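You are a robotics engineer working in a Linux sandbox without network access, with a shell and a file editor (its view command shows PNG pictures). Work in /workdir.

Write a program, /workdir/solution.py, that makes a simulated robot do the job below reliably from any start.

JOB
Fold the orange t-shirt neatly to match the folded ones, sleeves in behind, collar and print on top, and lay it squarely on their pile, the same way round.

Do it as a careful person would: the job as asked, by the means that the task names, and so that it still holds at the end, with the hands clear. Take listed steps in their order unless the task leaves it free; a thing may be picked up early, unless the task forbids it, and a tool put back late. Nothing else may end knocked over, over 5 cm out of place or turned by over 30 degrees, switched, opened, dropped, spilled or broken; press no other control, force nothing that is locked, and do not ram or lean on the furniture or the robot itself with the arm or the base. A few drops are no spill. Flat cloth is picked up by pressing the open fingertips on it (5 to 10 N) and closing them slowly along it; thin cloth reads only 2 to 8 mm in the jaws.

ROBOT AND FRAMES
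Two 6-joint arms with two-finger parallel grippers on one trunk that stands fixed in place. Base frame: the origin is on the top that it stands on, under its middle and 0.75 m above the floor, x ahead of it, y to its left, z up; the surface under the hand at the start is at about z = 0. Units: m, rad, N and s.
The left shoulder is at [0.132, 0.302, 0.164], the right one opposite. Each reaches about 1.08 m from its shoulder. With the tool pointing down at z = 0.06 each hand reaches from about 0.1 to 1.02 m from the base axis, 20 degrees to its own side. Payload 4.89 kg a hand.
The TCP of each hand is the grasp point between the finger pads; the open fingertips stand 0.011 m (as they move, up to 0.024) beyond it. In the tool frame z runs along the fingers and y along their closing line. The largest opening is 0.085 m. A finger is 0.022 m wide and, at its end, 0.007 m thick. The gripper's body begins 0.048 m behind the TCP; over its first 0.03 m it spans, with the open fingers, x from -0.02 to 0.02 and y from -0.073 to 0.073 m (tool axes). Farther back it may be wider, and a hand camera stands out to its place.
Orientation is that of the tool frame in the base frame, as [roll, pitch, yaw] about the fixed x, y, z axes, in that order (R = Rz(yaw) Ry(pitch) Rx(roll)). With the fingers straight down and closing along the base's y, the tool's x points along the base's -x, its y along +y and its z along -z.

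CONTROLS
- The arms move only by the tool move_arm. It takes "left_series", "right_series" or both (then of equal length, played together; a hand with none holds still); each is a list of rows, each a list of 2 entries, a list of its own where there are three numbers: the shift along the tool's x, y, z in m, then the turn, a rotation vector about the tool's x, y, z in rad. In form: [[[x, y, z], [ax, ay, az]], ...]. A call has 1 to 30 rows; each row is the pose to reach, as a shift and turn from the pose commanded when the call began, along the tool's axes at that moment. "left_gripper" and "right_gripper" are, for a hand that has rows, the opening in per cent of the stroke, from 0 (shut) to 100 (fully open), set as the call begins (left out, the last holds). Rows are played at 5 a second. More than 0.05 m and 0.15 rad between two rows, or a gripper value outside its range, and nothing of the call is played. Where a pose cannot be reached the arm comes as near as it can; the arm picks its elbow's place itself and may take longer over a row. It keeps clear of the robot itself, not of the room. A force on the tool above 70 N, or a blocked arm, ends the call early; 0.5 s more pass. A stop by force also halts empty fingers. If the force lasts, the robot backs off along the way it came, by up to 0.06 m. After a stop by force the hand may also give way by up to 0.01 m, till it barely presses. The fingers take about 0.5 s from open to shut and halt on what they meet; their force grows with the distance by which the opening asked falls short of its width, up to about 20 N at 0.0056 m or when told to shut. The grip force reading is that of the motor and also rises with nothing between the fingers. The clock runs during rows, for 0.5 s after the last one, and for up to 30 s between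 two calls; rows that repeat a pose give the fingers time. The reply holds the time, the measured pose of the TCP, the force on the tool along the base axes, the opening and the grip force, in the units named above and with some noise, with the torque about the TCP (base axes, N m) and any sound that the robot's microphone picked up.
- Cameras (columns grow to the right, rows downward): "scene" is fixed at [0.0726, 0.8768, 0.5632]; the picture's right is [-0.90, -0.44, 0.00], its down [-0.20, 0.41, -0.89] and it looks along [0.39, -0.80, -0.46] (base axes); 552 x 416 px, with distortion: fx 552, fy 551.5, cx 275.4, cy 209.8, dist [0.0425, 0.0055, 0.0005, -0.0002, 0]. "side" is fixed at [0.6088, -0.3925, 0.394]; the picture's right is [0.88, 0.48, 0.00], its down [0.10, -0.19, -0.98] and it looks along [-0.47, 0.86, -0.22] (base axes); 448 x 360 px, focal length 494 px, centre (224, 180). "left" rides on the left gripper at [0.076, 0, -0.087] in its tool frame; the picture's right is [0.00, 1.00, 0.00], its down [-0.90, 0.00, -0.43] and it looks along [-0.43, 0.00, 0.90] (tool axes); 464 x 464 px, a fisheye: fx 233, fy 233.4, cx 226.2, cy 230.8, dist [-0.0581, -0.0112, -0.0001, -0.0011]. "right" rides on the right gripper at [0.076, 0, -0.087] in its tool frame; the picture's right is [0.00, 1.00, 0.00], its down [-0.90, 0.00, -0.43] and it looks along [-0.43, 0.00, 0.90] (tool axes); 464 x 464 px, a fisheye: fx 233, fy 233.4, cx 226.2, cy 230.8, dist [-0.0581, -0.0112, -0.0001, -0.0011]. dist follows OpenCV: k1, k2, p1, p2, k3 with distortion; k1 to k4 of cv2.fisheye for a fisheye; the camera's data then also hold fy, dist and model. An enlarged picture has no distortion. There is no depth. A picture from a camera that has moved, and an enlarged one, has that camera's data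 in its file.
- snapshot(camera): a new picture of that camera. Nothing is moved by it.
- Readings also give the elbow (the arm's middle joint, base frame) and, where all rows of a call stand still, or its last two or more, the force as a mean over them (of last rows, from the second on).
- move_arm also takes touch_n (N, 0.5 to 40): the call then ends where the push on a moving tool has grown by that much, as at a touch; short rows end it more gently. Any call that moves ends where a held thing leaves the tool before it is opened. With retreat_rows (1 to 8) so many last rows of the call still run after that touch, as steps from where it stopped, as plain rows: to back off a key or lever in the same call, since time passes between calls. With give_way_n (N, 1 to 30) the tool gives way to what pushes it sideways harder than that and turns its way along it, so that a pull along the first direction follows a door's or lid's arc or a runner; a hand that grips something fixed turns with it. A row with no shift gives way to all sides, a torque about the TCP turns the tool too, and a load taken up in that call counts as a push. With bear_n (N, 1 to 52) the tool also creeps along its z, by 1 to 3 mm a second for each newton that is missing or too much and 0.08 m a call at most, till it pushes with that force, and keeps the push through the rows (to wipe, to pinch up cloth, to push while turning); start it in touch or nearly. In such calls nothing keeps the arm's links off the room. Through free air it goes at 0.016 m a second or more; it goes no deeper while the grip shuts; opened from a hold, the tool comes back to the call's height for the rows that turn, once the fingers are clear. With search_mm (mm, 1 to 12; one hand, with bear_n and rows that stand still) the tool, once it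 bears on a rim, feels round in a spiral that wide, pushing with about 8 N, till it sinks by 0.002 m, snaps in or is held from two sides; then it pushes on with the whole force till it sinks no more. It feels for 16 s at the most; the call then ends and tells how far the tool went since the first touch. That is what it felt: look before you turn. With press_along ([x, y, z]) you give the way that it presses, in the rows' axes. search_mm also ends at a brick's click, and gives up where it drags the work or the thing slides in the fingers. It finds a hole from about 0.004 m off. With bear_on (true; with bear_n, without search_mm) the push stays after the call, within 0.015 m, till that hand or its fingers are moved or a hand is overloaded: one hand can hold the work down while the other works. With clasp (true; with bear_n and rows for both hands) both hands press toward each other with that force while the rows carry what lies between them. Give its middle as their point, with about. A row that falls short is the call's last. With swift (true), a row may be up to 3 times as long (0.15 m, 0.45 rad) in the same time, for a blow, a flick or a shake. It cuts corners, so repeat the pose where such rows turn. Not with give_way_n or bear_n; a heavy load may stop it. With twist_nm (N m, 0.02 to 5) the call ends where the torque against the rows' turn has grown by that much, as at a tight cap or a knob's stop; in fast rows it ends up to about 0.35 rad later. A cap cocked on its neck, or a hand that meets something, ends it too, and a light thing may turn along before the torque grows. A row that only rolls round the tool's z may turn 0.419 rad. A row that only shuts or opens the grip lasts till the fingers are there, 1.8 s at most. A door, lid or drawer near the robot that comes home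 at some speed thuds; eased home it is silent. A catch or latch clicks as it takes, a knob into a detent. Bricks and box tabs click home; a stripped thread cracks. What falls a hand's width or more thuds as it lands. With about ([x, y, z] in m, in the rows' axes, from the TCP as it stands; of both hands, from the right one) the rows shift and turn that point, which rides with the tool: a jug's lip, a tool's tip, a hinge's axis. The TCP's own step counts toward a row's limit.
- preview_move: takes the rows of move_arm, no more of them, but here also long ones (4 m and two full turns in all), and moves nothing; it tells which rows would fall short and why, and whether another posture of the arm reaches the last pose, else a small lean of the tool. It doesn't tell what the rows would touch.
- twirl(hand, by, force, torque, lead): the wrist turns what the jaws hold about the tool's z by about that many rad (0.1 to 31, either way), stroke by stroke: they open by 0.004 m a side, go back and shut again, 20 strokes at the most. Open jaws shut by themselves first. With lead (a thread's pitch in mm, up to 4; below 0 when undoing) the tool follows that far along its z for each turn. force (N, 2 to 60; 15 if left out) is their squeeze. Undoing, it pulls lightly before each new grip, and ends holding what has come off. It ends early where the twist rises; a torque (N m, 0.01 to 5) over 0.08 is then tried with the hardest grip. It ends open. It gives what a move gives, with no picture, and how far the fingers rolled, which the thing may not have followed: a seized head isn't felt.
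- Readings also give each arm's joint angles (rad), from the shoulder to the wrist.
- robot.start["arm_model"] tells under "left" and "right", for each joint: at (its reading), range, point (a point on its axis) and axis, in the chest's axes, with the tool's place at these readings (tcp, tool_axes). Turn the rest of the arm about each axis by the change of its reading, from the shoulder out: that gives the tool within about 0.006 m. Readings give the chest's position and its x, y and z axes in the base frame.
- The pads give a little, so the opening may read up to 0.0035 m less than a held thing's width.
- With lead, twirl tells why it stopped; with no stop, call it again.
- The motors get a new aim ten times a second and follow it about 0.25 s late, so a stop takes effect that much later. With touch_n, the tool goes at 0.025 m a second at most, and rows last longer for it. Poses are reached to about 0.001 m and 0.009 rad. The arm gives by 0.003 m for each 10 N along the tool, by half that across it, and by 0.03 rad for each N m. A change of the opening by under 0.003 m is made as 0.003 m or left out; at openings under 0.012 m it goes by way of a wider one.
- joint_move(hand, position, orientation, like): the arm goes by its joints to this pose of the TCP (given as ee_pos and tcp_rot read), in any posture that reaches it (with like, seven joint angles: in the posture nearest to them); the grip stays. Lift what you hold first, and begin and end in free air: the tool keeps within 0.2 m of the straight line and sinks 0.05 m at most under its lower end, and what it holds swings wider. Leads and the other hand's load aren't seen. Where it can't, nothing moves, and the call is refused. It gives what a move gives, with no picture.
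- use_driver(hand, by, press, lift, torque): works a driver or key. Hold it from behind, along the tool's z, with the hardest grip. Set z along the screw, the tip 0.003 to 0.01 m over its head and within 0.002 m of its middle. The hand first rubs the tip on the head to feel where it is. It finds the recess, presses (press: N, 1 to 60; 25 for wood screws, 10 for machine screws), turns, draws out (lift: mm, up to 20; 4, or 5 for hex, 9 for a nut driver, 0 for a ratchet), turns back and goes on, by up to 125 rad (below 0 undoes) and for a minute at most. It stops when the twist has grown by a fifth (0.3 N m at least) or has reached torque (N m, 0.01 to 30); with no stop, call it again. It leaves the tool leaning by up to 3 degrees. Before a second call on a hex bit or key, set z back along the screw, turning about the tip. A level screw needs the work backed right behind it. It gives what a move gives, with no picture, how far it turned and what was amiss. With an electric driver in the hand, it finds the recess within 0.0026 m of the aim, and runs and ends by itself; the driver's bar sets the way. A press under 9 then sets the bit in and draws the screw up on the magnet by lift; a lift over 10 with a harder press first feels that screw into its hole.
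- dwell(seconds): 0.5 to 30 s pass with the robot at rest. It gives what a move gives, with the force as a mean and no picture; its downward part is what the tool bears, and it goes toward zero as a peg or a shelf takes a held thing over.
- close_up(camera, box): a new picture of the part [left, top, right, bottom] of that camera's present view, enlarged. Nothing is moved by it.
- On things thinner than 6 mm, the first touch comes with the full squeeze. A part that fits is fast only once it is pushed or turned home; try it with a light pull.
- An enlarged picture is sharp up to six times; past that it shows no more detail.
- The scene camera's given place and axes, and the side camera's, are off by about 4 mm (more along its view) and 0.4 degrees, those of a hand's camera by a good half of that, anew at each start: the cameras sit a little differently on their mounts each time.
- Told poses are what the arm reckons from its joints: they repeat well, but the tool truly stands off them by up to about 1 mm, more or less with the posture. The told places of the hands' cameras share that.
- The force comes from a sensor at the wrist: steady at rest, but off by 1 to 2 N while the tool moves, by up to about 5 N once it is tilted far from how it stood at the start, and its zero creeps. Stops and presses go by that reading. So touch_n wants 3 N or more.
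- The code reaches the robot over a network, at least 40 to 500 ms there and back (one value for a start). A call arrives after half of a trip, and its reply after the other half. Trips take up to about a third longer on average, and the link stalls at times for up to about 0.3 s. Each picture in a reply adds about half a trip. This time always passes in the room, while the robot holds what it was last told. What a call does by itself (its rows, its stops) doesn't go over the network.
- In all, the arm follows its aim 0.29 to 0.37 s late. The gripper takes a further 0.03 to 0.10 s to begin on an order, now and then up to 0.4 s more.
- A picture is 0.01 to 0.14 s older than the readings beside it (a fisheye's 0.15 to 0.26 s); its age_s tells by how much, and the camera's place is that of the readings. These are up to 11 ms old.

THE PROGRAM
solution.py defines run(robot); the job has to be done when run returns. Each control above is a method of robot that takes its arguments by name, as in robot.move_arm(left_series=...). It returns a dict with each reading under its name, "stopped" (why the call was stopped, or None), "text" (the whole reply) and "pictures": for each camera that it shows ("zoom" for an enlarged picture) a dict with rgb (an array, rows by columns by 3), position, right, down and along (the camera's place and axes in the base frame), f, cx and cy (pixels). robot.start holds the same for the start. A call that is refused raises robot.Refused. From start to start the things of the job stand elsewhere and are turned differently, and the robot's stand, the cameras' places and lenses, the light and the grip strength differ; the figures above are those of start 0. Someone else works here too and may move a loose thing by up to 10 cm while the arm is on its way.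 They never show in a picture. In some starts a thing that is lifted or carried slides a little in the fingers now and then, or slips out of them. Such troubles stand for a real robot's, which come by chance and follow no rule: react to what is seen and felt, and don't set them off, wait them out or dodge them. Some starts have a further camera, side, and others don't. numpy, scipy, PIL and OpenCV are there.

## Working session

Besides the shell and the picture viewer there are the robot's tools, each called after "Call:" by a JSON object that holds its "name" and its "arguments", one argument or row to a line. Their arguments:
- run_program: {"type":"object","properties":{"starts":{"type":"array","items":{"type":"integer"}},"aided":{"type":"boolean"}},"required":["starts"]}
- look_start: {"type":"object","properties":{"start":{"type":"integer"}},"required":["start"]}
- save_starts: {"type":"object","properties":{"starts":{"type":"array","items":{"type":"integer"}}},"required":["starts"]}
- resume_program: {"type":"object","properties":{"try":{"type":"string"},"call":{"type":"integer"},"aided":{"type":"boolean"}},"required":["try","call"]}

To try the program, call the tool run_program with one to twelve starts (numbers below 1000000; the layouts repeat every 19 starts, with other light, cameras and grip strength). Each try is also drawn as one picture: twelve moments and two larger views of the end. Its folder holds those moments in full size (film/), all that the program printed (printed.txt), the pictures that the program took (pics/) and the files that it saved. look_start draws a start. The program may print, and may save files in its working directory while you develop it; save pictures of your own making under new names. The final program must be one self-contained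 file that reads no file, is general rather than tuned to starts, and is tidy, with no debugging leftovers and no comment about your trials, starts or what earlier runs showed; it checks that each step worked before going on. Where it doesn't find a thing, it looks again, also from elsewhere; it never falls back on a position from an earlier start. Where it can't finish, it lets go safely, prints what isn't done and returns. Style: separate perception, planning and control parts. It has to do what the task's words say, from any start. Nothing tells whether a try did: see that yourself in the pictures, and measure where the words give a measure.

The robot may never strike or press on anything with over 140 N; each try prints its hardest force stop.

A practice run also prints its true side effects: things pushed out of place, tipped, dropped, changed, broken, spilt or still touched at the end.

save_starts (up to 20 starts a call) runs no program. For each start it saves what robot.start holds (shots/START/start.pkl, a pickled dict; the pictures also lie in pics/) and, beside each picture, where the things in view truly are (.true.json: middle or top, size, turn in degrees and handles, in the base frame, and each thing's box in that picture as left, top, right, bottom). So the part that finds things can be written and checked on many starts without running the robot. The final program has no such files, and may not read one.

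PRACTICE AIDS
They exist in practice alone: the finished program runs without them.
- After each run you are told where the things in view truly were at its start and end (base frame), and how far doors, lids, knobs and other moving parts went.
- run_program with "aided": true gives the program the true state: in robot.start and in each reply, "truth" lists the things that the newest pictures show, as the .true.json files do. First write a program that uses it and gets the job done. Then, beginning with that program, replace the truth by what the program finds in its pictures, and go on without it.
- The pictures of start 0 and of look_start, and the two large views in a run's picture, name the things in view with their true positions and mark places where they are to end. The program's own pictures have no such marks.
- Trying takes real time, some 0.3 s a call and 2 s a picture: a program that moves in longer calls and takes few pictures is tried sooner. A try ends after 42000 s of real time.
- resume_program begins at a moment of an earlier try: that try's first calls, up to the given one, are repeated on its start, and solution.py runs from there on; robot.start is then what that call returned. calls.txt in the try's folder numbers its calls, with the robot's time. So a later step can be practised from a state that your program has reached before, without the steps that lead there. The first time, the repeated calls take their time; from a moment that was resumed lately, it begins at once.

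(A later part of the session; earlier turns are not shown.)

Call:
{"name": "run_program", "arguments": {
  "starts": [127,120,121,118,88,84,91,85,95,98,105,112],
  "aided": true
}}

```text
start 127: the program ran to its end; ended at 166 s after 78 calls; force stops 0; side effects: none; picture: runs/020_start127/film.png
truly, at the start (base frame, m): orange t-shirt middle [0.273, 0.338, 0.034], its own corners (two of the hem, then the upper outer ends) [[0.346, 0.368, 0.001], [0.283, 0.334, 0.001], [0.19, 0.41, 0.001], [0.344, 0.298, 0.001]], the middle of its top edge [0.192, 0.321, 0.01], 18% lying open; window handle middle [0.779, 0.006, 0.377], turned to 0.0 degrees (shut 0.0, open 90.0)
truly, at the end (base frame, m): orange t-shirt middle [0.444, 0.17, 0.015], its own corners (two of the hem, then the upper outer ends) [[0.469, 0.252, 0.015], [0.52, 0.198, 0.01], [0.526, 0.166, 0.013], [0.444, 0.232, 0.009]], the middle of its top edge [0.511, 0.261, 0.002], 28% lying open; folded orange t-shirt middle [0.135, -0.206, 0.031], turned -110.0 degrees; folded orange t-shirt middle [0.141, -0.206, 0.01], turned -112.0 degrees
truly, parts that move: window handle turns from 0 (shut) to 90 (open) degrees: 0 at the start, 0 to 0 on the way, 0 at the end; window sash turns from 0 (shut) to 80 (open) degrees: 0 at the start, 0 to 0 on the way, 0 at the end
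Not done: the shirt was shifted.
4878 s real, t=166

start 120: the program ran to its end; ended at 181 s after 83 calls; force stops 0; side effects: none; picture: runs/020_start120/film.png
truly, at the start (base frame, m): orange t-shirt middle [0.302, 0.142, 0.034], its own corners (two of the hem, then the upper outer ends) [[0.349, 0.077, 0.001], [0.301, 0.131, 0.001], [0.353, 0.238, 0.001], [0.28, 0.064, 0.001]], the middle of its top edge [0.267, 0.217, 0.01], 18% lying open
truly, at the end (base frame, m): orange t-shirt middle [-0.086, -0.146, 0.017], its own corners (two of the hem, then the upper outer ends) [[-0.003, -0.15, 0.009], [-0.017, -0.188, 0.009], [-0.093, -0.214, 0.009], [-0.051, -0.096, 0.018]], the middle of its top edge [0.006, -0.209, 0.005], 25% lying open; folded orange t-shirt middle [-0.24, -0.024, 0.031], turned -133.0 degrees; folded orange t-shirt middle [-0.232, -0.028, 0.01], turned -135.0 degrees; red plug middle [-0.304, -0.32, 0.007], turned 45.0 degrees; red plug middle [-0.333, -0.35, 0.007], turned 45.0 degrees; red patch lead middle [-0.227, -0.427, 0.003]; green plug middle [-0.362, -0.379, 0.007], turned 45.0 degrees; green plug middle [-0.392, -0.408, 0.007], turned 45.0 degrees; green patch lead middle [-0.285, -0.485, 0.003]
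truly, parts that move: window handle turns from 0 (shut) to 90 (open) degrees: 0 at the start, 0 to 0 on the way, 0 at the end; window sash turns from 0 (shut) to 80 (open) degrees: 0 at the start, 0 to 0 on the way, 0 at the end
Not done: there is no free way for the arms.
5421 s real, t=181

start 121: the program ran to its end; ended at 215 s after 91 calls; force stops 0; side effects: none; picture: runs/020_start121/film.png
truly, at the start (base frame, m): orange t-shirt middle [0.245, 0.155, 0.034], its own corners (two of the hem, then the upper outer ends) [[0.301, 0.099, 0.001], [0.245, 0.144, 0.001], [0.28, 0.259, 0.001], [0.235, 0.075, 0.001]], the middle of its top edge [0.198, 0.224, 0.01], 18% lying open
truly, at the end (base frame, m): orange t-shirt middle [-0.28, -0.06, 0.056], its own corners (two of the hem, then the upper outer ends) [[-0.219, -0.001, 0.056], [-0.227, -0.096, 0.051], [-0.256, -0.099, 0.055], [-0.228, -0.078, 0.063]], the middle of its top edge [-0.191, -0.082, 0.028], 26% lying open; folded orange t-shirt middle [-0.312, -0.043, 0.031], turned -102.0 degrees; folded orange t-shirt middle [-0.29, -0.051, 0.01], turned -104.0 degrees; red plug middle [-0.374, -0.32, 0.007], turned 45.0 degrees
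truly, parts that move: window handle turns from 0 (shut) to 90 (open) degrees: 0 at the start, 0 to 0 on the way, 0 at the end; window sash turns from 0 (shut) to 80 (open) degrees: 0 at the start, 0 to 0 on the way, 0 at the end
5909 s real, t=215

start 118: the program ran to its end; ended at 199 s after 89 calls; force stops 0; side effects: none; picture: runs/020_start118/film.png
truly, at the start (base frame, m): orange t-shirt middle [0.344, 0.172, 0.034], its own corners (two of the hem, then the upper outer ends) [[0.401, 0.116, 0.001], [0.345, 0.16, 0.001], [0.379, 0.275, 0.001], [0.335, 0.091, 0.001]], the middle of its top edge [0.298, 0.24, 0.01], 18% lying open; window handle middle [0.414, -0.334, 0.377], turned to 0.0 degrees (shut 0.0, open 90.0)
truly, at the end (base frame, m): orange t-shirt middle [-0.124, -0.157, 0.019], its own corners (two of the hem, then the upper outer ends) [[-0.062, -0.192, 0.009], [-0.083, -0.237, 0.01], [-0.106, -0.127, 0.024], [-0.048, -0.154, 0.012]], the middle of its top edge [-0.055, -0.241, 0.002], 24% lying open; folded orange t-shirt middle [-0.239, -0.012, 0.031], turned -141.0 degrees; folded orange t-shirt middle [-0.238, -0.021, 0.01], turned -143.0 degrees; red plug middle [-0.304, -0.249, 0.007], turned 45.0 degrees; red plug middle [-0.333, -0.279, 0.007], turned 45.0 degrees; green plug middle [-0.362, -0.308, 0.007], turned 45.0 degrees; green plug middle [-0.392, -0.337, 0.007], turned 45.0 degrees; red patch lead middle [-0.227, -0.356, 0.003]; window handle middle [0.414, -0.334, 0.377], turned to 0.0 degrees (shut 0.0, open 90.0)
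truly, parts that move: window handle turns from 0 (shut) to 90 (open) degrees: 0 at the start, 0 to 0 on the way, 0 at the end; window sash turns from 0 (shut) to 80 (open) degrees: 0 at the start, 0 to 0 on the way, 0 at the end; synthesizer tune knob turns from 0 (shut) to 270 (open) degrees: 135 at the start, 135 to 135 on the way, 135 at the end; synthesizer speed knob turns from 0 (shut) to 270 (open) degrees: 135 at the start, 135 to 135 on the way, 135 at the end
Not done: the shirt does not lie squarely on the pile.
5760 s real, t=198

start 88: the program ran to its end; ended at 205 s after 89 calls; force stops 0; side effects: none; picture: runs/020_start88/film.png
truly, at the start (base frame, m): orange t-shirt middle [0.449, 0.492, 0.034], its own corners (two of the hem, then the upper outer ends) [[0.526, 0.512, 0.001], [0.459, 0.487, 0.001], [0.377, 0.575, 0.001], [0.513, 0.443, 0.001]], the middle of its top edge [0.367, 0.487, 0.01], 18% lying open; folded orange t-shirt middle [0.185, -0.069, 0.031], turned -89.0 degrees; folded orange t-shirt middle [0.193, -0.067, 0.01], turned -90.0 degrees
truly, at the end (base frame, m): orange t-shirt middle [0.196, -0.068, 0.054], its own corners (two of the hem, then the upper outer ends) [[0.293, -0.039, 0.046], [0.285, -0.089, 0.051], [0.233, -0.13, 0.051], [0.184, 0.025, 0.033]], the middle of its top edge [0.302, -0.068, 0.042], 27% lying open; folded orange t-shirt middle [0.173, -0.069, 0.031], turned -89.0 degrees; folded orange t-shirt middle [0.191, -0.067, 0.01], turned -90.0 degrees; red plug middle [0.262, -0.291, 0.007], turned 90.0 degrees
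truly, parts that move: window handle turns from 0 (shut) to 90 (open) degrees: 0 at the start, 0 to 0 on the way, 0 at the end; synthesizer tune knob turns from 0 (shut) to 270 (open) degrees: 135 at the start, 135 to 135 on the way, 135 at the end; window sash turns from 0 (shut) to 80 (open) degrees: 0 at the start, 0 to 0 on the way, 0 at the end; synthesizer speed knob turns from 0 (shut) to 270 (open) degrees: 135 at the start, 135 to 135 on the way, 135 at the end
5693 s real, t=204

start 84: the program ran to its end; ended at 200 s after 87 calls; force stops 0; side effects: none; picture: runs/020_start84/film.png
truly, at the start (base frame, m): orange t-shirt middle [0.34, 0.191, 0.034], its own corners (two of the hem, then the upper outer ends) [[0.389, 0.128, 0.001], [0.34, 0.18, 0.001], [0.389, 0.289, 0.001], [0.32, 0.112, 0.001]], the middle of its top edge [0.304, 0.265, 0.009], 18% lying open
truly, at the end (base frame, m): orange t-shirt middle [0.271, -0.251, 0.015], its own corners (two of the hem, then the upper outer ends) [[0.324, -0.162, 0.01], [0.349, -0.26, 0.013], [0.301, -0.322, 0.011], [0.299, -0.218, 0.012]], the middle of its top edge [0.364, -0.208, 0.003], 26% lying open; folded orange t-shirt middle [-0.206, -0.097, 0.031], turned -134.0 degrees; folded orange t-shirt middle [-0.198, -0.102, 0.01], turned -135.0 degrees; red plug middle [-0.304, -0.32, 0.007], turned 45.0 degrees; red patch lead middle [-0.227, -0.427, 0.003]; red plug middle [-0.333, -0.35, 0.007], turned 45.0 degrees; green plug middle [-0.362, -0.379, 0.007], turned 45.0 degrees; green patch lead middle [-0.285, -0.485, 0.003]
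truly, parts that move: window handle turns from 0 (shut) to 90 (open) degrees: 0 at the start, 0 to 0 on the way, 0 at the end; window sash turns from 0 (shut) to 80 (open) degrees: 0 at the start, 0 to 0 on the way, 0 at the end
Not done: there is no free way for the arms.
5913 s real, t=200

start 91: the program ran to its end; ended at 202 s after 85 calls; force stops 0; side effects: none; picture: runs/020_start91/film.png
truly, at the start (base frame, m): orange t-shirt middle [0.347, 0.184, 0.034], its own corners (two of the hem, then the upper outer ends) [[0.399, 0.123, 0.001], [0.347, 0.173, 0.001], [0.39, 0.284, 0.001], [0.331, 0.104, 0.001]], the middle of its top edge [0.306, 0.256, 0.01], 18% lying open; window handle middle [0.414, -0.334, 0.377], turned to 0.0 degrees (shut 0.0, open 90.0)
truly, at the end (base frame, m): orange t-shirt middle [0.425, 0.12, 0.015], its own corners (two of the hem, then the upper outer ends) [[0.462, 0.199, 0.011], [0.531, 0.12, 0.007], [0.494, 0.005, 0.001], [0.449, 0.158, 0.009]], the middle of its top edge [0.486, 0.15, 0.023], 29% lying open; folded orange t-shirt middle [-0.198, -0.056, 0.031], turned -144.0 degrees; folded orange t-shirt middle [-0.197, -0.065, 0.01], turned -146.0 degrees; red plug middle [-0.304, -0.249, 0.007], turned 45.0 degrees; red plug middle [-0.333, -0.279, 0.007], turned 45.0 degrees; window handle middle [0.414, -0.334, 0.377], turned to 0.0 degrees (shut 0.0, open 90.0); green plug middle [-0.362, -0.308, 0.007], turned 45.0 degrees; red patch lead middle [-0.227, -0.356, 0.003]
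truly, parts that move: window handle turns from 0 (shut) to 90 (open) degrees: 0 at the start, 0 to 0 on the way, 0 at the end; window sash turns from 0 (shut) to 80 (open) degrees: 0 at the start, 0 to 0 on the way, 0 at the end
Not done: the arms have no room to handle the shirt where it lies.
5710 s real, t=202

start 85: the program ran to its end; ended at 213 s after 90 calls; force stops 0; side effects: none; picture: runs/020_start85/film.png
truly, at the start (base frame, m): orange t-shirt middle [0.306, 0.127, 0.034], its own corners (two of the hem, then the upper outer ends) [[0.349, 0.06, 0.001], [0.304, 0.116, 0.001], [0.363, 0.22, 0.001], [0.279, 0.051, 0.001]], the middle of its top edge [0.276, 0.204, 0.009], 18% lying open
truly, at the end (base frame, m): orange t-shirt middle [-0.206, -0.062, 0.053], its own corners (two of the hem, then the upper outer ends) [[-0.131, -0.057, 0.032], [-0.138, -0.107, 0.039], [-0.229, -0.104, 0.051], [-0.152, -0.023, 0.057]], the middle of its top edge [-0.118, -0.097, 0.024], 24% lying open; folded orange t-shirt middle [-0.275, -0.041, 0.031], turned -109.0 degrees; folded orange t-shirt middle [-0.23, -0.057, 0.01], turned -115.0 degrees; red plug middle [-0.304, -0.32, 0.007], turned 45.0 degrees; red plug middle [-0.333, -0.35, 0.007], turned 45.0 degrees
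truly, parts that move: window handle turns from 0 (shut) to 90 (open) degrees: 0 at the start, 0 to 0 on the way, 0 at the end; window sash turns from 0 (shut) to 80 (open) degrees: 0 at the start, 0 to 0 on the way, 0 at the end
Not done: the shirt does not lie squarely on the pile.
6090 s real, t=213

start 95: the program ran to its end; ended at 209 s after 87 calls; force stops 0; side effects: band shirt is still touched; picture: runs/020_start95/film.png
truly, at the start (base frame, m): orange t-shirt middle [0.285, 0.34, 0.034], its own corners (two of the hem, then the upper outer ends) [[0.365, 0.335, 0.001], [0.293, 0.332, 0.001], [0.243, 0.441, 0.001], [0.331, 0.273, 0.001]], the middle of its top edge [0.206, 0.361, 0.01], 18% lying open; window handle middle [0.779, 0.006, 0.377], turned to 0.0 degrees (shut 0.0, open 90.0)
truly, at the end (base frame, m): orange t-shirt middle [0.127, -0.238, 0.065], its own corners (two of the hem, then the upper outer ends) [[0.178, -0.224, 0.043], [0.168, -0.322, 0.052], [0.192, -0.319, 0.041], [0.109, -0.192, 0.057]], the middle of its top edge [0.199, -0.264, 0.074], 23% lying open; folded orange t-shirt middle [0.115, -0.224, 0.031], turned -111.0 degrees; folded orange t-shirt middle [0.121, -0.223, 0.01], turned -112.0 degrees; red plug middle [0.212, -0.441, 0.007], turned 90.0 degrees; red plug middle [0.212, -0.483, 0.007], turned 90.0 degrees; red patch lead middle [0.341, -0.462, 0.003]; green plug middle [0.212, -0.524, 0.007], turned 90.0 degrees; green plug middle [0.212, -0.566, 0.007], turned 90.0 degrees
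truly, parts that move: window handle turns from 0 (shut) to 90 (open) degrees: 0 at the start, 0 to 0 on the way, 0 at the end; window sash turns from 0 (shut) to 80 (open) degrees: 0 at the start, 0 to 0 on the way, 0 at the end; synthesizer tune knob turns from 0 (shut) to 270 (open) degrees: 135 at the start, 135 to 135 on the way, 135 at the end; synthesizer speed knob turns from 0 (shut) to 270 (open) degrees: 135 at the start, 135 to 135 on the way, 135 at the end
5784 s real, t=209

start 98: the program ran to its end; ended at 145 s after 68 calls; force stops 0; side effects: none; picture: runs/020_start98/film.png
truly, at the start (base frame, m): orange t-shirt middle [0.36, 0.197, 0.034], its own corners (two of the hem, then the upper outer ends) [[0.409, 0.135, 0.001], [0.359, 0.186, 0.001], [0.407, 0.296, 0.001], [0.34, 0.118, 0.001]], the middle of its top edge [0.322, 0.27, 0.01], 18% lying open; window handle middle [0.414, -0.334, 0.377], turned to 0.0 degrees (shut 0.0, open 90.0)
truly, at the end (base frame, m): orange t-shirt middle [0.325, 0.037, 0.007], its own corners (two of the hem, then the upper outer ends) [[0.386, 0.285, 0.002], [0.507, 0.175, 0.011], [0.34, -0.033, 0.013], [0.109, 0.087, 0.004]], the middle of its top edge [0.226, -0.138, 0.002], 69% lying open; window handle middle [0.414, -0.334, 0.377], turned to 0.0 degrees (shut 0.0, open 90.0)
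truly, parts that move: window handle turns from 0 (shut) to 90 (open) degrees: 0 at the start, 0 to 0 on the way, 0 at the end; window sash turns from 0 (shut) to 80 (open) degrees: 0 at the start, 0 to 0 on the way, 0 at the end
Not done: the fingers came up empty.
4074 s real, t=145

start 105: the program ran to its end; ended at 225 s after 100 calls; force stops 0; side effects: none; picture: runs/020_start105/film.png
truly, at the start (base frame, m): orange t-shirt middle [0.331, 0.11, 0.034], its own corners (two of the hem, then the upper outer ends) [[0.394, 0.061, 0.001], [0.333, 0.099, 0.001], [0.355, 0.217, 0.001], [0.331, 0.029, 0.001]], the middle of its top edge [0.278, 0.173, 0.01], 18% lying open; window handle middle [0.414, -0.405, 0.377], turned to 0.0 degrees (shut 0.0, open 90.0)
truly, at the end (base frame, m): orange t-shirt middle [-0.178, -0.086, 0.059], its own corners (two of the hem, then the upper outer ends) [[-0.102, -0.127, 0.041], [-0.168, -0.175, 0.043], [-0.163, -0.196, 0.014], [-0.095, -0.035, 0.042]], the middle of its top edge [-0.156, -0.15, 0.045], 27% lying open; folded orange t-shirt middle [-0.207, -0.076, 0.031], turned -123.0 degrees; folded orange t-shirt middle [-0.195, -0.076, 0.01], turned -124.0 degrees; green plug middle [-0.362, -0.379, 0.007], turned 45.0 degrees; red patch lead middle [-0.227, -0.427, 0.003]; green patch lead middle [-0.285, -0.485, 0.003]
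truly, parts that move: window handle turns from 0 (shut) to 90 (open) degrees: 0 at the start, 0 to 0 on the way, 0 at the end; window sash turns from 0 (shut) to 80 (open) degrees: 0 at the start, 0 to 0 on the way, 0 at the end; synthesizer tune knob turns from 0 (shut) to 270 (open) degrees: 135 at the start, 135 to 135 on the way, 135 at the end
Not done: the shirt does not lie squarely on the pile.
5766 s real, t=225

start 112: the program ran to its end; ended at 210 s after 92 calls; force stops 0; side effects: none; picture: runs/020_start112/film.png
truly, at the start (base frame, m): orange t-shirt middle [0.318, 0.128, 0.034], its own corners (two of the hem, then the upper outer ends) [[0.391, 0.096, 0.001], [0.323, 0.118, 0.001], [0.313, 0.237, 0.001], [0.338, 0.049, 0.001]], the middle of its top edge [0.25, 0.175, 0.01], 18% lying open; window handle middle [0.343, -0.405, 0.377], turned to 0.0 degrees (shut 0.0, open 90.0)
truly, at the end (base frame, m): orange t-shirt middle [-0.263, -0.047, 0.056], its own corners (two of the hem, then the upper outer ends) [[-0.15, -0.064, 0.043], [-0.193, -0.077, 0.054], [-0.333, -0.089, 0.043], [-0.122, 0.016, 0.009]], the middle of its top edge [-0.211, -0.08, 0.057], 27% lying open; folded orange t-shirt middle [-0.269, -0.053, 0.031], turned -117.0 degrees; folded orange t-shirt middle [-0.26, -0.054, 0.01], turned -118.0 degrees
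truly, parts that move: window handle turns from 0 (shut) to 90 (open) degrees: 0 at the start, 0 to 0 on the way, 0 at the end; window sash turns from 0 (shut) to 80 (open) degrees: 0 at the start, 0 to 0 on the way, 0 at the end
Not done: the shirt does not lie squarely on the pile.
5240 s real, t=210
```

```bash
cd /workdir; ls; ls runs 2>/dev/null | tail -30; cat src/0_head.py src/1_perception.py
```

```text
build.sh
dev
pics
runs
shots
solution.py
src
start0
tools
viz
016_start16
016_start17
016_start18
017_start0
018_start57
018_start58
018_start60
018_start62
018_start63
018_start64
018_start65
018_start69
018_start70
018_start72
018_start73
018_start74
019_start0
019_start1
020_start105
020_start112
020_start118
020_start120
020_start121
020_start127
020_start84
020_start85
020_start88
020_start91
020_start95
020_start98
"""Fold the orange t-shirt like the folded ones and lay it on their pile.

The shirt is drawn out of its heap, spread face down in a free lane of the table, folded in from both sides
and then in half, and drawn by its fold onto the pile. Every step starts from a new picture.

A hand's pose is (x, y, z, yaw, lean x, lean y). At yaw 0 the fingers close along y and the camera rides on
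the -x side. The lean is how far the wrist is tipped away from above the fingertips, in rad.
"""

import contextlib
import itertools
from dataclasses import dataclass

import cv2
import numpy as np
from scipy import ndimage, optimize
from scipy.spatial.transform import Rotation


class Trouble(Exception):
    """A step did not work out; the message says what is amiss."""


class Moved(Trouble):
    """The cloth no longer lies where it was seen."""


# ======================================================================================================
# Geometry of the robot and the shirt
# ======================================================================================================

UP = np.array([0.0, 0.0, 1.0])
FINGERS_DOWN = np.diag([-1.0, 1.0, -1.0])
QUARTER = np.pi / 2

HANDS = ("left", "right")
OTHER = {"left": "right", "right": "left"}
SIDE = {"left": 1.0, "right": -1.0}
SHOULDER = {hand: np.array([0.06, 0.42 * SIDE[hand], 0.164]) for hand in HANDS}
UPPER_ARM, FOREARM, WRIST_OFFSET, WRIST_LINK, TOOL_LENGTH = 0.425, 0.392, 0.134, 0.1, 0.242
STROKE = 0.085
CAMERA_PLACE = np.array([0.076, 0.0, -0.087])
CAMERA_AXIS = np.array([-0.43, 0.0, 0.903])

# The balls that stand for each link, from the arm's foot to its wrist: their number, their radius, and the
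# berth that the robot keeps between them and the other arm.
LINKS = np.array([(3, 0.072, 0.02), (4, 0.06, 0.024), (9, 0.052, 0.02), (4, 0.06, 0.02), (9, 0.042, 0.02),
                  (4, 0.042, 0.006), (3, 0.042, 0.003), (4, 0.042, 0.003)])
LINK_BALLS = LINKS[:, 0].astype(int)
# Balls for the gripper and its camera: x, y, z in the tool frame, how y follows the opening, and radius.
GRIPPER = np.array(
    [[0.0, side * y, z, side * follow, radius] for side in (-1, 1) for y, z, follow, radius in
     ((0.004, 0.006, 0.5, 0.014), (0.006, -0.014, 0.5, 0.016), (0.016, -0.04, 0.43, 0.019),
      (0.036, -0.066, 0.17, 0.022), (0.015, -0.08, 0.0, 0.03))]
    + [[0.04, 0.0, -0.11, 0.0, 0.022], [0.078, 0.0, -0.097, 0.0, 0.026]])
BALL_RADII = np.append(LINKS[:, 1].repeat(LINK_BALLS), GRIPPER[:, 4])
BERTH_RADII = np.append(LINKS[:, 1:].sum(-1).repeat(LINK_BALLS), GRIPPER[:, 4])
NEAR_BALLS, ARM_BALLS, WRIST_BALLS = slice(0, 16), slice(7, None), slice(29, None)

# The post between the arms, its foot and its bracket, as capsules: two ends and a radius.
POST = (((-0.007, 0.0, 0.1), (-0.217, 0.0, 1.0), 0.018),
        ((0.0, 0.0, 0.0), (0.0, 0.0, 0.025), 0.052),
        ((0.052, 0.0, 0.095), (-0.03, 0.0, 0.095), 0.028),
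        ((-0.06, 0.0, 0.1), (-0.068, 0.0, 0.1), 0.034))

# The window stands this far beyond the table's edge, and its handle within these heights.
WINDOW_SETBACK, HANDLE_SETBACK, HANDLE_HEIGHTS = 0.125, 0.072, (0.29, 0.46)

# Half of the flat shirt's outline without the sleeves: along from the hem, and across from the middle.
HEM_HALF, BODY_LENGTH, ARMPIT = 0.155, 0.435, 0.255
BODY_SIDE = ((0.0, HEM_HALF), (ARMPIT, 0.16))
SHOULDER_LINE = ((0.435, 0.055), (0.403, 0.125))
SLEEVE_MIDDLE, SLEEVE_END = 0.315, 0.215
FOLD_LINE, SHOULDER_PINCH = 0.092, 0.075
# Heights at which the outlines show.
FLAT_LEVEL, PACKET_LEVEL, HEAP_LEVEL, PILE_LEVEL, STACKED_LEVEL = 0.004, 0.012, 0.04, 0.032, 0.05


def unit(angle):
    return np.stack([np.cos(angle), np.sin(angle)], axis=-1)


def heading(vector):
    return np.arctan2(vector[..., 1], vector[..., 0])


def length(vector):
    return np.linalg.norm(vector, axis=-1)


def wrap(angle):
    return (angle + np.pi) % (2 * np.pi) - np.pi


def turned(points, angle):
    points = np.asarray(points, float)
    return points[..., :1] * unit(angle) + points[..., 1:] * unit(angle + QUARTER)


def shortfall(value, wanted):
    return np.maximum(wanted - value, 0.0)


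@dataclass
class Frame:
    """A place and a direction on the table; its coordinates run along that direction and to its left."""

    origin: np.ndarray
    angle: float

    def to_base(self, local):
        return self.origin + turned(local, self.angle)

    def to_local(self, points):
        return turned(points - self.origin, -self.angle)

    def pose(self, along, across, z, yaw=0.0, lean=(0.0, 0.0)):
        return np.array([*self.to_base((along, across)), z, self.angle + yaw, *turned(lean, self.angle)])


@dataclass
class Packet:
    """A folded shirt: its frame lies in its middle and points to its collar."""

    frame: Frame
    size: np.ndarray

    def corners(self, grow=0.0):
        return self.frame.to_base(np.array([(1, 1), (-1, 1), (-1, -1), (1, -1)]) * (self.size / 2 + grow))


def tool_axes(poses):
    """Rotation matrices of the tool for poses of any leading shape."""
    flat = poses.reshape(-1, 6)
    zero = np.zeros(len(flat))
    lean = Rotation.from_rotvec(np.stack([-flat[:, 5], flat[:, 4], zero], axis=-1))
    yaw = Rotation.from_rotvec(np.stack([zero, zero, flat[:, 3]], axis=-1))
    return ((lean * yaw).as_matrix() @ FINGERS_DOWN).reshape(poses.shape[:-1] + (3, 3))


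def fingertip_reach(opening, lean):
    """How far the lowest edge of the fingertips lies under the TCP."""
    beyond = np.sqrt(0.057 ** 2 - (opening / 2 - 0.005) ** 2) - 0.033
    return beyond * np.cos(lean) + 0.011 * np.sin(lean)


def arm_balls(hand, poses, opening=0.045):
    """Centres of the balls that stand for an arm at these poses, and how far it is from its joints' limits."""
    side, shoulder = SIDE[hand], SHOULDER[hand]
    tcp, axes = poses[..., :3], tool_axes(poses)
    fingers = axes[..., 2]
    wrist = tcp - TOOL_LENGTH * fingers
    span = length((wrist - shoulder)[..., :2])
    swing = heading(wrist - shoulder) + side * np.arcsin(WRIST_OFFSET / np.maximum(span, WRIST_OFFSET))
    out = np.stack([np.cos(swing), np.sin(swing), 0 * swing], axis=-1)
    inward = side * np.cross(out, UP)

    def raised(angle):
        return np.cos(angle)[..., None] * out + np.sin(angle)[..., None] * UP

    knuckle = wrist - WRIST_LINK * raised(np.arctan2((fingers * out).sum(-1), -fingers[..., 2]))
    ahead, above = ((knuckle - shoulder) * out).sum(-1), knuckle[..., 2] - shoulder[2]
    reach = np.hypot(ahead, above)
    bend = np.clip((UPPER_ARM ** 2 + reach ** 2 - FOREARM ** 2) / (2 * UPPER_ARM * reach), -1, 1)
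    elbow = shoulder + UPPER_ARM * raised(np.arctan2(above, ahead) + np.arccos(bend))
    forearm_end, shoulder = knuckle - WRIST_OFFSET * inward, shoulder + 0 * out
    ends = ((shoulder - 0.13 * UP, shoulder + 0.01 * UP), (shoulder, shoulder + 0.15 * inward),
            (shoulder + 0.138 * inward, elbow + 0.138 * inward), (elbow + 0.15 * inward, elbow),
            (elbow + 0.007 * inward, forearm_end + 0.007 * inward), (forearm_end - 0.01 * inward, knuckle),
            (1.15 * knuckle - 0.15 * wrist, wrist), (wrist - 0.015 * fingers, tcp - 0.11 * fingers))
    links = [np.linspace(first, last, count, axis=-2) for (first, last), count in zip(ends, LINK_BALLS)]
    gripper = GRIPPER[:, :3] + opening * np.outer(GRIPPER[:, 3], (0, 1, 0))
    gripper = tcp[..., None, :] + gripper @ np.swapaxes(axes, -1, -2)
    roll = np.abs(swing - poses[..., 3])
    slack = np.min([0.83 - reach, reach - 0.11, span - 0.13, 0.15 * (3.05 - roll)], axis=0)
    return np.concatenate(links + [gripper], axis=-2), slack


def post_gap(points):
    gaps = []
    for first, last, radius in POST:
        axis, offset = np.subtract(last, first), points - first
        along = np.clip(offset @ axis / (axis @ axis), 0, 1)
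        gaps.append(length(offset - along[..., None] * axis) - radius)
    return np.min(gaps, axis=0)


def ball_gap(centres, radii, other_centres, other_radii):
    """The least gap between two sets of balls."""
    a, b = centres.astype(np.float32), other_centres.astype(np.float32)
    squares = (a * a).sum(-1)[..., None] + (b * b).sum(-1)[..., None, :] - 2 * a @ np.swapaxes(b, -1, -2)
    return (np.sqrt(np.maximum(squares, 0)) - (radii[:, None] + other_radii).astype(np.float32)).min(axis=(-1, -2))


# ======================================================================================================
# Perception
# ======================================================================================================

CELL, MAP_CORNER, MAP_CELLS = 0.002, np.array([-0.55, -0.6]), 700
MAP = MAP_CORNER + CELL * np.dstack(np.meshgrid(np.arange(MAP_CELLS), np.arange(MAP_CELLS)))
FIELD_OF_VIEW = 1.03
POST_BALLS = np.concatenate([np.linspace((*first, radius), (*last, radius), count)
                             for (first, last, radius), count in zip(POST, (50, 1, 5, 1))])


def sample(image, points):
    """The values of a map at these places."""
    cells = (points - MAP_CORNER) / CELL
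    return ndimage.map_coordinates(image, [cells[..., 1], cells[..., 0]], order=1, mode="nearest")


def morph(mask, operation, radius):
    kernel = cv2.getStructuringElement(cv2.MORPH_ELLIPSE, (2 * round(radius / CELL) + 1,) * 2)
    return cv2.morphologyEx(mask.astype(np.uint8), operation, kernel).astype(bool)


def distance_from(mask):
    """A map of the distance from a region, negative inside it."""
    outside, inside = (cv2.distanceTransform(part.astype(np.uint8), cv2.DIST_L2, 5) for part in (~mask, mask))
    return CELL * np.where(mask, 0.5 - inside, outside - 0.5)


def box_distance(local, size):
    excess = np.abs(local) - size / 2
    return length(np.maximum(excess, 0)) + np.minimum(excess.max(-1), 0)


def hidden(camera, points, balls, radii):
    """Which points lie behind a ball as the camera sees them."""
    rays, offsets = points - camera[..., None, :], balls - camera[..., None, :]
    along = (rays / length(rays)[..., None]) @ np.swapaxes(offsets, -1, -2)
    tangent = (offsets ** 2).sum(-1) - radii ** 2
    return (along > np.sqrt(np.where(tangent > 0, tangent, np.inf))[..., None, :]).any(-1)


class View:
    """A hand camera's picture, redrawn from straight above as a map of a level plane."""

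    def __init__(self, picture, arms, height):
        camera = np.asarray(picture["position"])
        self.backdrop = camera[:2] + (MAP - camera[:2]) * camera[2] / (camera[2] - height)
        points = np.dstack([MAP, np.full(MAP.shape[:2], height)])
        axes = np.array([picture["right"], picture["down"], picture["along"]])
        x, y, z = np.moveaxis((points - camera) @ axes.T, -1, 0)
        radius = np.hypot(x, y) + 1e-9
        angle = np.arctan2(radius, z)
        scale = angle * np.polyval([*picture["dist"][::-1], 1.0], angle ** 2) / radius
        column, row = picture["cx"] + picture["f"] * scale * x, picture["cy"] + picture["fy"] * scale * y
        rgb = cv2.GaussianBlur(picture["rgb"].astype(np.float32), (0, 0), 0.7)
        self.rgb = cv2.remap(rgb, column.astype(np.float32), row.astype(np.float32), cv2.INTER_LINEAR)
        self.redness = (self.rgb[..., 0] - self.rgb[..., 1]) / (self.rgb[..., 0] + self.rgb[..., 1] + 10)

        balls = np.concatenate([*arms, POST_BALLS[:, :3]])
        radii = 1.08 * np.concatenate([BALL_RADII, BALL_RADII, POST_BALLS[:, 3]])
        covered = hidden(camera, points[2::4, 2::4].reshape(-1, 3), balls, radii).reshape(MAP_CELLS // 4, -1)
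        in_picture = (np.minimum(column, row) > 0) & (column < rgb.shape[1] - 1) & (row < rgb.shape[0] - 1)
        self.seen = (angle < FIELD_OF_VIEW) & in_picture & ~covered.repeat(4, 0).repeat(4, 1)


class Table:
    """The table's edges, each as (outward direction, distance from the origin, whether a sill adjoins it)."""

    def __init__(self, edges):
        self.edges = edges

    def inside(self, points, sill=0.0):
        depths = [edge + sill * has_sill - points @ outward for outward, edge, has_sill in self.edges]
        return np.min(depths + [np.ones(points.shape[:-1])], axis=0)

    def window_gap(self, points):
        low, high = HANDLE_HEIGHTS
        off_handle = np.maximum(low - points[..., 2], points[..., 2] - high)
        setback = np.interp(off_handle, (0.0, 0.06), (HANDLE_SETBACK, WINDOW_SETBACK))
        gaps = [edge + setback - points[..., :2] @ outward for outward, edge, has_sill in self.edges if has_sill]
        return np.min(gaps + [np.ones(points.shape[:-1])], axis=0)


def table_direction(views):
    """The direction of the longest straight line on which the table's grey gives way to the floor's brown."""
    places, normals = [], []
    for view in views:
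        floor = cv2.GaussianBlur(np.clip(view.redness, 0.05, 0.18), (0, 0), 2.5)
        slope = np.dstack(np.gradient(floor)[::-1])
        edge = (length(slope) > 0.012) & morph(view.seen, cv2.MORPH_ERODE, 0.012)
        places.append(MAP[edge])
        normals.append(heading(slope[edge]))
    places, normals = np.concatenate(places), np.concatenate(normals)

    def support(angle):
        offsets = places[np.abs(wrap(normals - angle)) < 0.2] @ unit(angle)
        return (np.histogram(offsets, np.arange(0.0, 1.0, 0.004))[0].astype(float) ** 2).sum()

    return max(np.radians(np.arange(0, 360, 0.5)), key=support)


def find_edge(views, angle):
    """The nearest long, straight edge of the table in this direction, or None. The floor is redder than the
    table; the sill is brighter and less green, which tells its edge from that of a patch of sunlight."""
    distances, across = np.arange(0.06, 0.95, CELL), np.arange(-0.8, 0.8, 0.005)
    points = turned(np.dstack(np.meshgrid(distances, across)), angle)
    on_map = (np.abs(points - MAP.mean((0, 1))) < CELL * MAP_CELLS / 2).all(-1)
    floor, sill = False, False
    for view in views:
        red, green, blue = np.log(cv2.GaussianBlur(view.rgb, (0, 0), 1.5) + 6).transpose(2, 0, 1)
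        values = np.array([sample(image, points) for image in (view.redness, green, green - (red + blue) / 2)])
        seen = on_map & (sample(view.seen.astype(np.float32), points) > 0.99)
        usable = np.roll(seen, -4, -1) & np.roll(seen & (values[0] < 0.09), 4, -1)
        steps = usable * (np.roll(values, -4, -1) - np.roll(values, 4, -1))
        redder, brighter, greener = ndimage.uniform_filter1d(steps, 16, axis=1)
        floor = floor | (usable & (redder > 0.07) & (brighter < 0))
        sill = sill | (usable & (brighter > 0.15) & (greener < -0.008))
    floor, sill = (ndimage.grey_opening(ndimage.grey_closing(votes, (9, 1)), (40, 1), mode="constant").sum(0)
                   for votes in (floor, sill))
    support = np.maximum(floor, sill)
    if support.max() < 64:
        return None
    first = np.argmax(support >= 64)
    near = slice(max(first - 4, 0), first + 12)
    weight = np.maximum(support[near] - 0.5 * support[near].max(), 0)
    return unit(angle), np.average(distances[near], weights=weight), bool(sill[near].max() > floor[near].max())


def find_table(views):
    direction = table_direction(views)
    edges = [find_edge(views, direction + quarter * QUARTER) for quarter in range(4)]
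    return Table([edge for edge in edges if edge is not None])


class Cloth:
    """One connected piece of orange cloth in a view, with the white print that shows on it."""

    def __init__(self, contour, orange, view):
        self.mask = cv2.fillPoly(np.zeros(orange.shape, np.uint8), [contour], 1).astype(bool)
        self.seen = view.seen
        self.outline = MAP_CORNER + CELL * contour[:, 0]
        self.centre = MAP[self.mask].mean(0)
        self.area = self.mask.sum() * CELL ** 2
        self.span = 2 * CELL * cv2.minEnclosingCircle(contour)[1]
        self.unseen = 1 - view.seen[morph(self.mask, cv2.MORPH_DILATE, 0.006) & ~self.mask].mean()
        self.white = MAP[morph(self.mask, cv2.MORPH_ERODE, 0.006) & ~orange & view.seen]
        self.shows_print = len(self.white) * CELL ** 2 > 0.0015

    def farthest(self, angle):
        return self.outline[np.argmax(self.outline @ unit(angle))]

    def surroundings(self, margin):
        return np.array([self.farthest(angle) + margin * unit(angle) for angle in np.arange(16) * np.pi / 8])


def redder_than_table(view, table):
    grey = view.redness[view.seen & (table.inside(view.backdrop) > 0) & (view.redness < 0.12)]
    return view.redness - (np.median(grey) if len(grey) else 0.0)


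def orange_in(view, table):
    """Where the view shows orange on the table or its sill. Sunlight bleaches the cloth, so bright places
    need less redness."""
    on_top, on_top_or_sill = (view.seen & (table.inside(view.backdrop, sill) > 0.004) for sill in (0.0, 0.1))
    needed = np.interp(view.rgb[..., 0], (228, 252), (0.19, 0.07))
    needed = np.where(on_top, needed, np.maximum(needed, 0.14))
    return on_top_or_sill & (redder_than_table(view, table) > needed)


def solid(orange, view):
    """The orange with the glare on it, without its print's gaps and without thin things."""
    red = view.rgb[..., 0]
    glare = ndimage.label((red > max(235, 0.96 * red.max())) & ~orange)[0]
    mask = orange | ((glare > 0) & ~np.isin(glare, glare[distance_from(orange) > 0.06]))
    return morph(morph(mask, cv2.MORPH_CLOSE, 0.008), cv2.MORPH_OPEN, 0.004)


def find_cloths(view, table, without=None):
    orange = orange_in(view, table)
    mask = solid(orange, view)
    if without is not None:
        mask &= box_distance(without.frame.to_local(MAP), without.size) > 0.01
    contours = cv2.findContours(mask.astype(np.uint8), cv2.RETR_EXTERNAL, cv2.CHAIN_APPROX_NONE)[0]
    return [Cloth(contour, orange, view) for contour in contours if cv2.contourArea(contour) * CELL ** 2 > 0.012]


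def find_clutter(views, table, cloths):
    """A map of the red and green things on the table other than the cloths."""
    clutter = np.zeros(MAP.shape[:2], bool)
    for view in views:
        red_or_green = np.abs(redder_than_table(view, table)) > 0.1
        clutter |= red_or_green & morph(view.seen, cv2.MORPH_ERODE, 0.02) & (table.inside(MAP) > 0.03)
    for cloth in cloths:
        clutter &= distance_from(cloth.mask) > 0.04
    return clutter


def has_moved(cloth, view, table, place):
    """Whether the cloth's edge around a place is no longer where it was."""
    around = view.seen & cloth.seen & (length(MAP - place) < 0.07)
    changed = around & (solid(orange_in(view, table), view) != cloth.mask)
    return morph(changed, cv2.MORPH_OPEN, 0.012).any()


def fit_packet(cloth):
    """The rectangle that a folded shirt makes, or None. Its print lies toward the end away from the collar."""
    (x, y), size, degrees = cv2.minAreaRect((1000 * cloth.outline).astype(np.float32))
    guess = [x / 1000, y / 1000, np.radians(degrees) + QUARTER * (size[1] > size[0]), max(size) / 1000, min(size) / 1000]
    fit = optimize.least_squares(lambda box: box_distance(Frame(box[:2], box[2]).to_local(cloth.outline), box[3:]),
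                                 guess, loss="soft_l1", f_scale=0.002)
    frame, size = Frame(fit.x[:2], fit.x[2]), fit.x[3:]
    if not cloth.shows_print or np.median(np.abs(fit.fun)) > 0.004 or np.abs(size - (0.225, 0.185)).max() > 0.04:
        return None
    backward = frame.to_local(cloth.white.mean(0))[0] > 0
    return Packet(Frame(frame.origin, wrap(frame.angle + np.pi * backward)), size)


def find_cuff(heap):
    """The middle of a heap, and the direction in which a cuff sticks out of its bulk."""
    bulk = morph(heap.mask, cv2.MORPH_OPEN, 0.056)
    if not bulk.any():
        return heap.centre, 0.0
    middle, beyond = MAP[bulk].mean(0), np.maximum(distance_from(bulk)[heap.mask], 0)
    directions = heading(MAP[heap.mask] - middle)
    angles = np.radians(np.arange(0, 360, 2))
    weights = [beyond @ np.exp(-(wrap(directions - angle) / 0.35) ** 2) for angle in angles]
    return middle, angles[np.argmax(weights)]


def shirt_outline(folded):
    """Points on the outline of the shirt without its sleeves, with the given sides (+1, -1) folded in."""
    points = []
    for side in (1, -1):
        lines = [((0.0, 0.0), (0.0, HEM_HALF)), BODY_SIDE, SHOULDER_LINE]
        if side in folded:
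            lines = [((0.0, 0.0), (0.0, FOLD_LINE)), ((0.0, FOLD_LINE), (0.4, FOLD_LINE)), (SHOULDER_LINE[0], (0.42, 0.08))]
        points += [np.linspace(a, b, round(length(np.subtract(b, a)) / 0.012)) * (1, side) for a, b in lines]
    return np.concatenate(points)


def fit_shirt(cloth, guess=None, folded=()):
    """The frame of the spread shirt, from its hem toward its collar, and how far the outline is off at worst."""
    distance, outline = distance_from(cloth.mask), shirt_outline(folded)
    angles = np.radians(np.arange(0, 360, 20)) if guess is None else [guess.angle]
    starts = [[*(cloth.centre - 0.225 * unit(angle)), angle] for angle in angles]
    starts += [] if guess is None else [[*guess.origin, guess.angle]]
    fits = [optimize.least_squares(lambda pose: sample(distance, Frame(pose[:2], pose[2]).to_base(outline)), start,
                                   loss="soft_l1", f_scale=0.004, x_scale=(1, 1, 5), diff_step=1e-4) for start in starts]
    best = min(fits, key=lambda fit: fit.cost)
    return Frame(best.x[:2], wrap(best.x[2])), np.percentile(np.abs(best.fun), 96)


def find_hem(cloth):
    """The two ends of a straight edge that is as long as the hem and square to its sides, or None.
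    Seen from that edge into the cloth, the left end comes first."""
    if cloth.area < 0.068:
        return None
    run = np.concatenate([[0], np.cumsum(length(np.diff(cloth.outline, axis=0)))])
    outline = np.stack([np.interp(np.arange(0, run[-1], 0.004), run, axis) for axis in cloth.outline.T], axis=-1)
    if cv2.contourArea(outline.astype(np.float32), oriented=True) < 0:
        outline = outline[::-1]
    turn = wrap(heading(np.roll(outline, -12, 0) - outline) - heading(outline - np.roll(outline, 12, 0)))
    corners = np.flatnonzero((turn == ndimage.maximum_filter1d(turn, 25, mode="wrap")) & (turn > 0.85))
    best, least = None, 0.075
    for first, last in zip(corners, np.roll(corners, -1)):
        chord = outline[last] - outline[first]
        frame = Frame(outline[first] + chord / 2, heading(chord) + QUARTER)
        local, count = frame.to_local(np.roll(outline, -first, 0)), (last - first) % len(outline)
        sides = local.take([-15, -30, count + 15, count + 30], axis=0, mode="wrap")
        square = np.array([(0.06, 1), (0.12, 1), (0.06, -1), (0.12, -1)]) * (1, length(chord) / 2)
        misfit = 0.6 * abs(length(chord) - 2 * HEM_HALF) + np.abs(local[:count + 1, 0]).max() + length(sides - square).mean()
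        if misfit < least:
            best, least = outline[[first, last]], misfit
    return best


def side_edges(cloth, frame, side):
    """The hem's corner and the sleeve's end on one side of the spread shirt, in its frame."""
    outline = frame.to_local(cloth.outline)
    corner = outline[np.argmax(outline @ (-1, side))] + (0.012, 0.0)
    sleeve = outline[np.abs(outline[:, 0] - SLEEVE_MIDDLE) < 0.025]
    return [corner, sleeve[np.argmax(side * sleeve[:, 1])]]


def overhangs(cloth, frame, side):
    """Where cloth sticks out beyond the fold line of one side: at most one place on each half, in its frame."""
    outline = frame.to_local(cloth.outline)
    beyond = outline[side * outline[:, 1] > FOLD_LINE + 0.018]
    if not len(beyond):
        return []
    farthest = beyond[np.argmax(side * beyond[:, 1])]
    others = beyond[np.abs(beyond[:, 0] - farthest[0]) > 0.2]
    return [farthest] + ([others[np.argmax(side * others[:, 1])]] if len(others) else [])


def shoulder_edges(cloth, frame):
    """The upper edge of the narrow-folded shirt on both sides of its collar, in its frame."""
    outline = frame.to_local(cloth.outline)
    return [(outline[np.abs(outline[:, 1] - across) < 0.004, 0].max(initial=0.38), across)
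            for across in (SHOULDER_PINCH, -SHOULDER_PINCH)]
```

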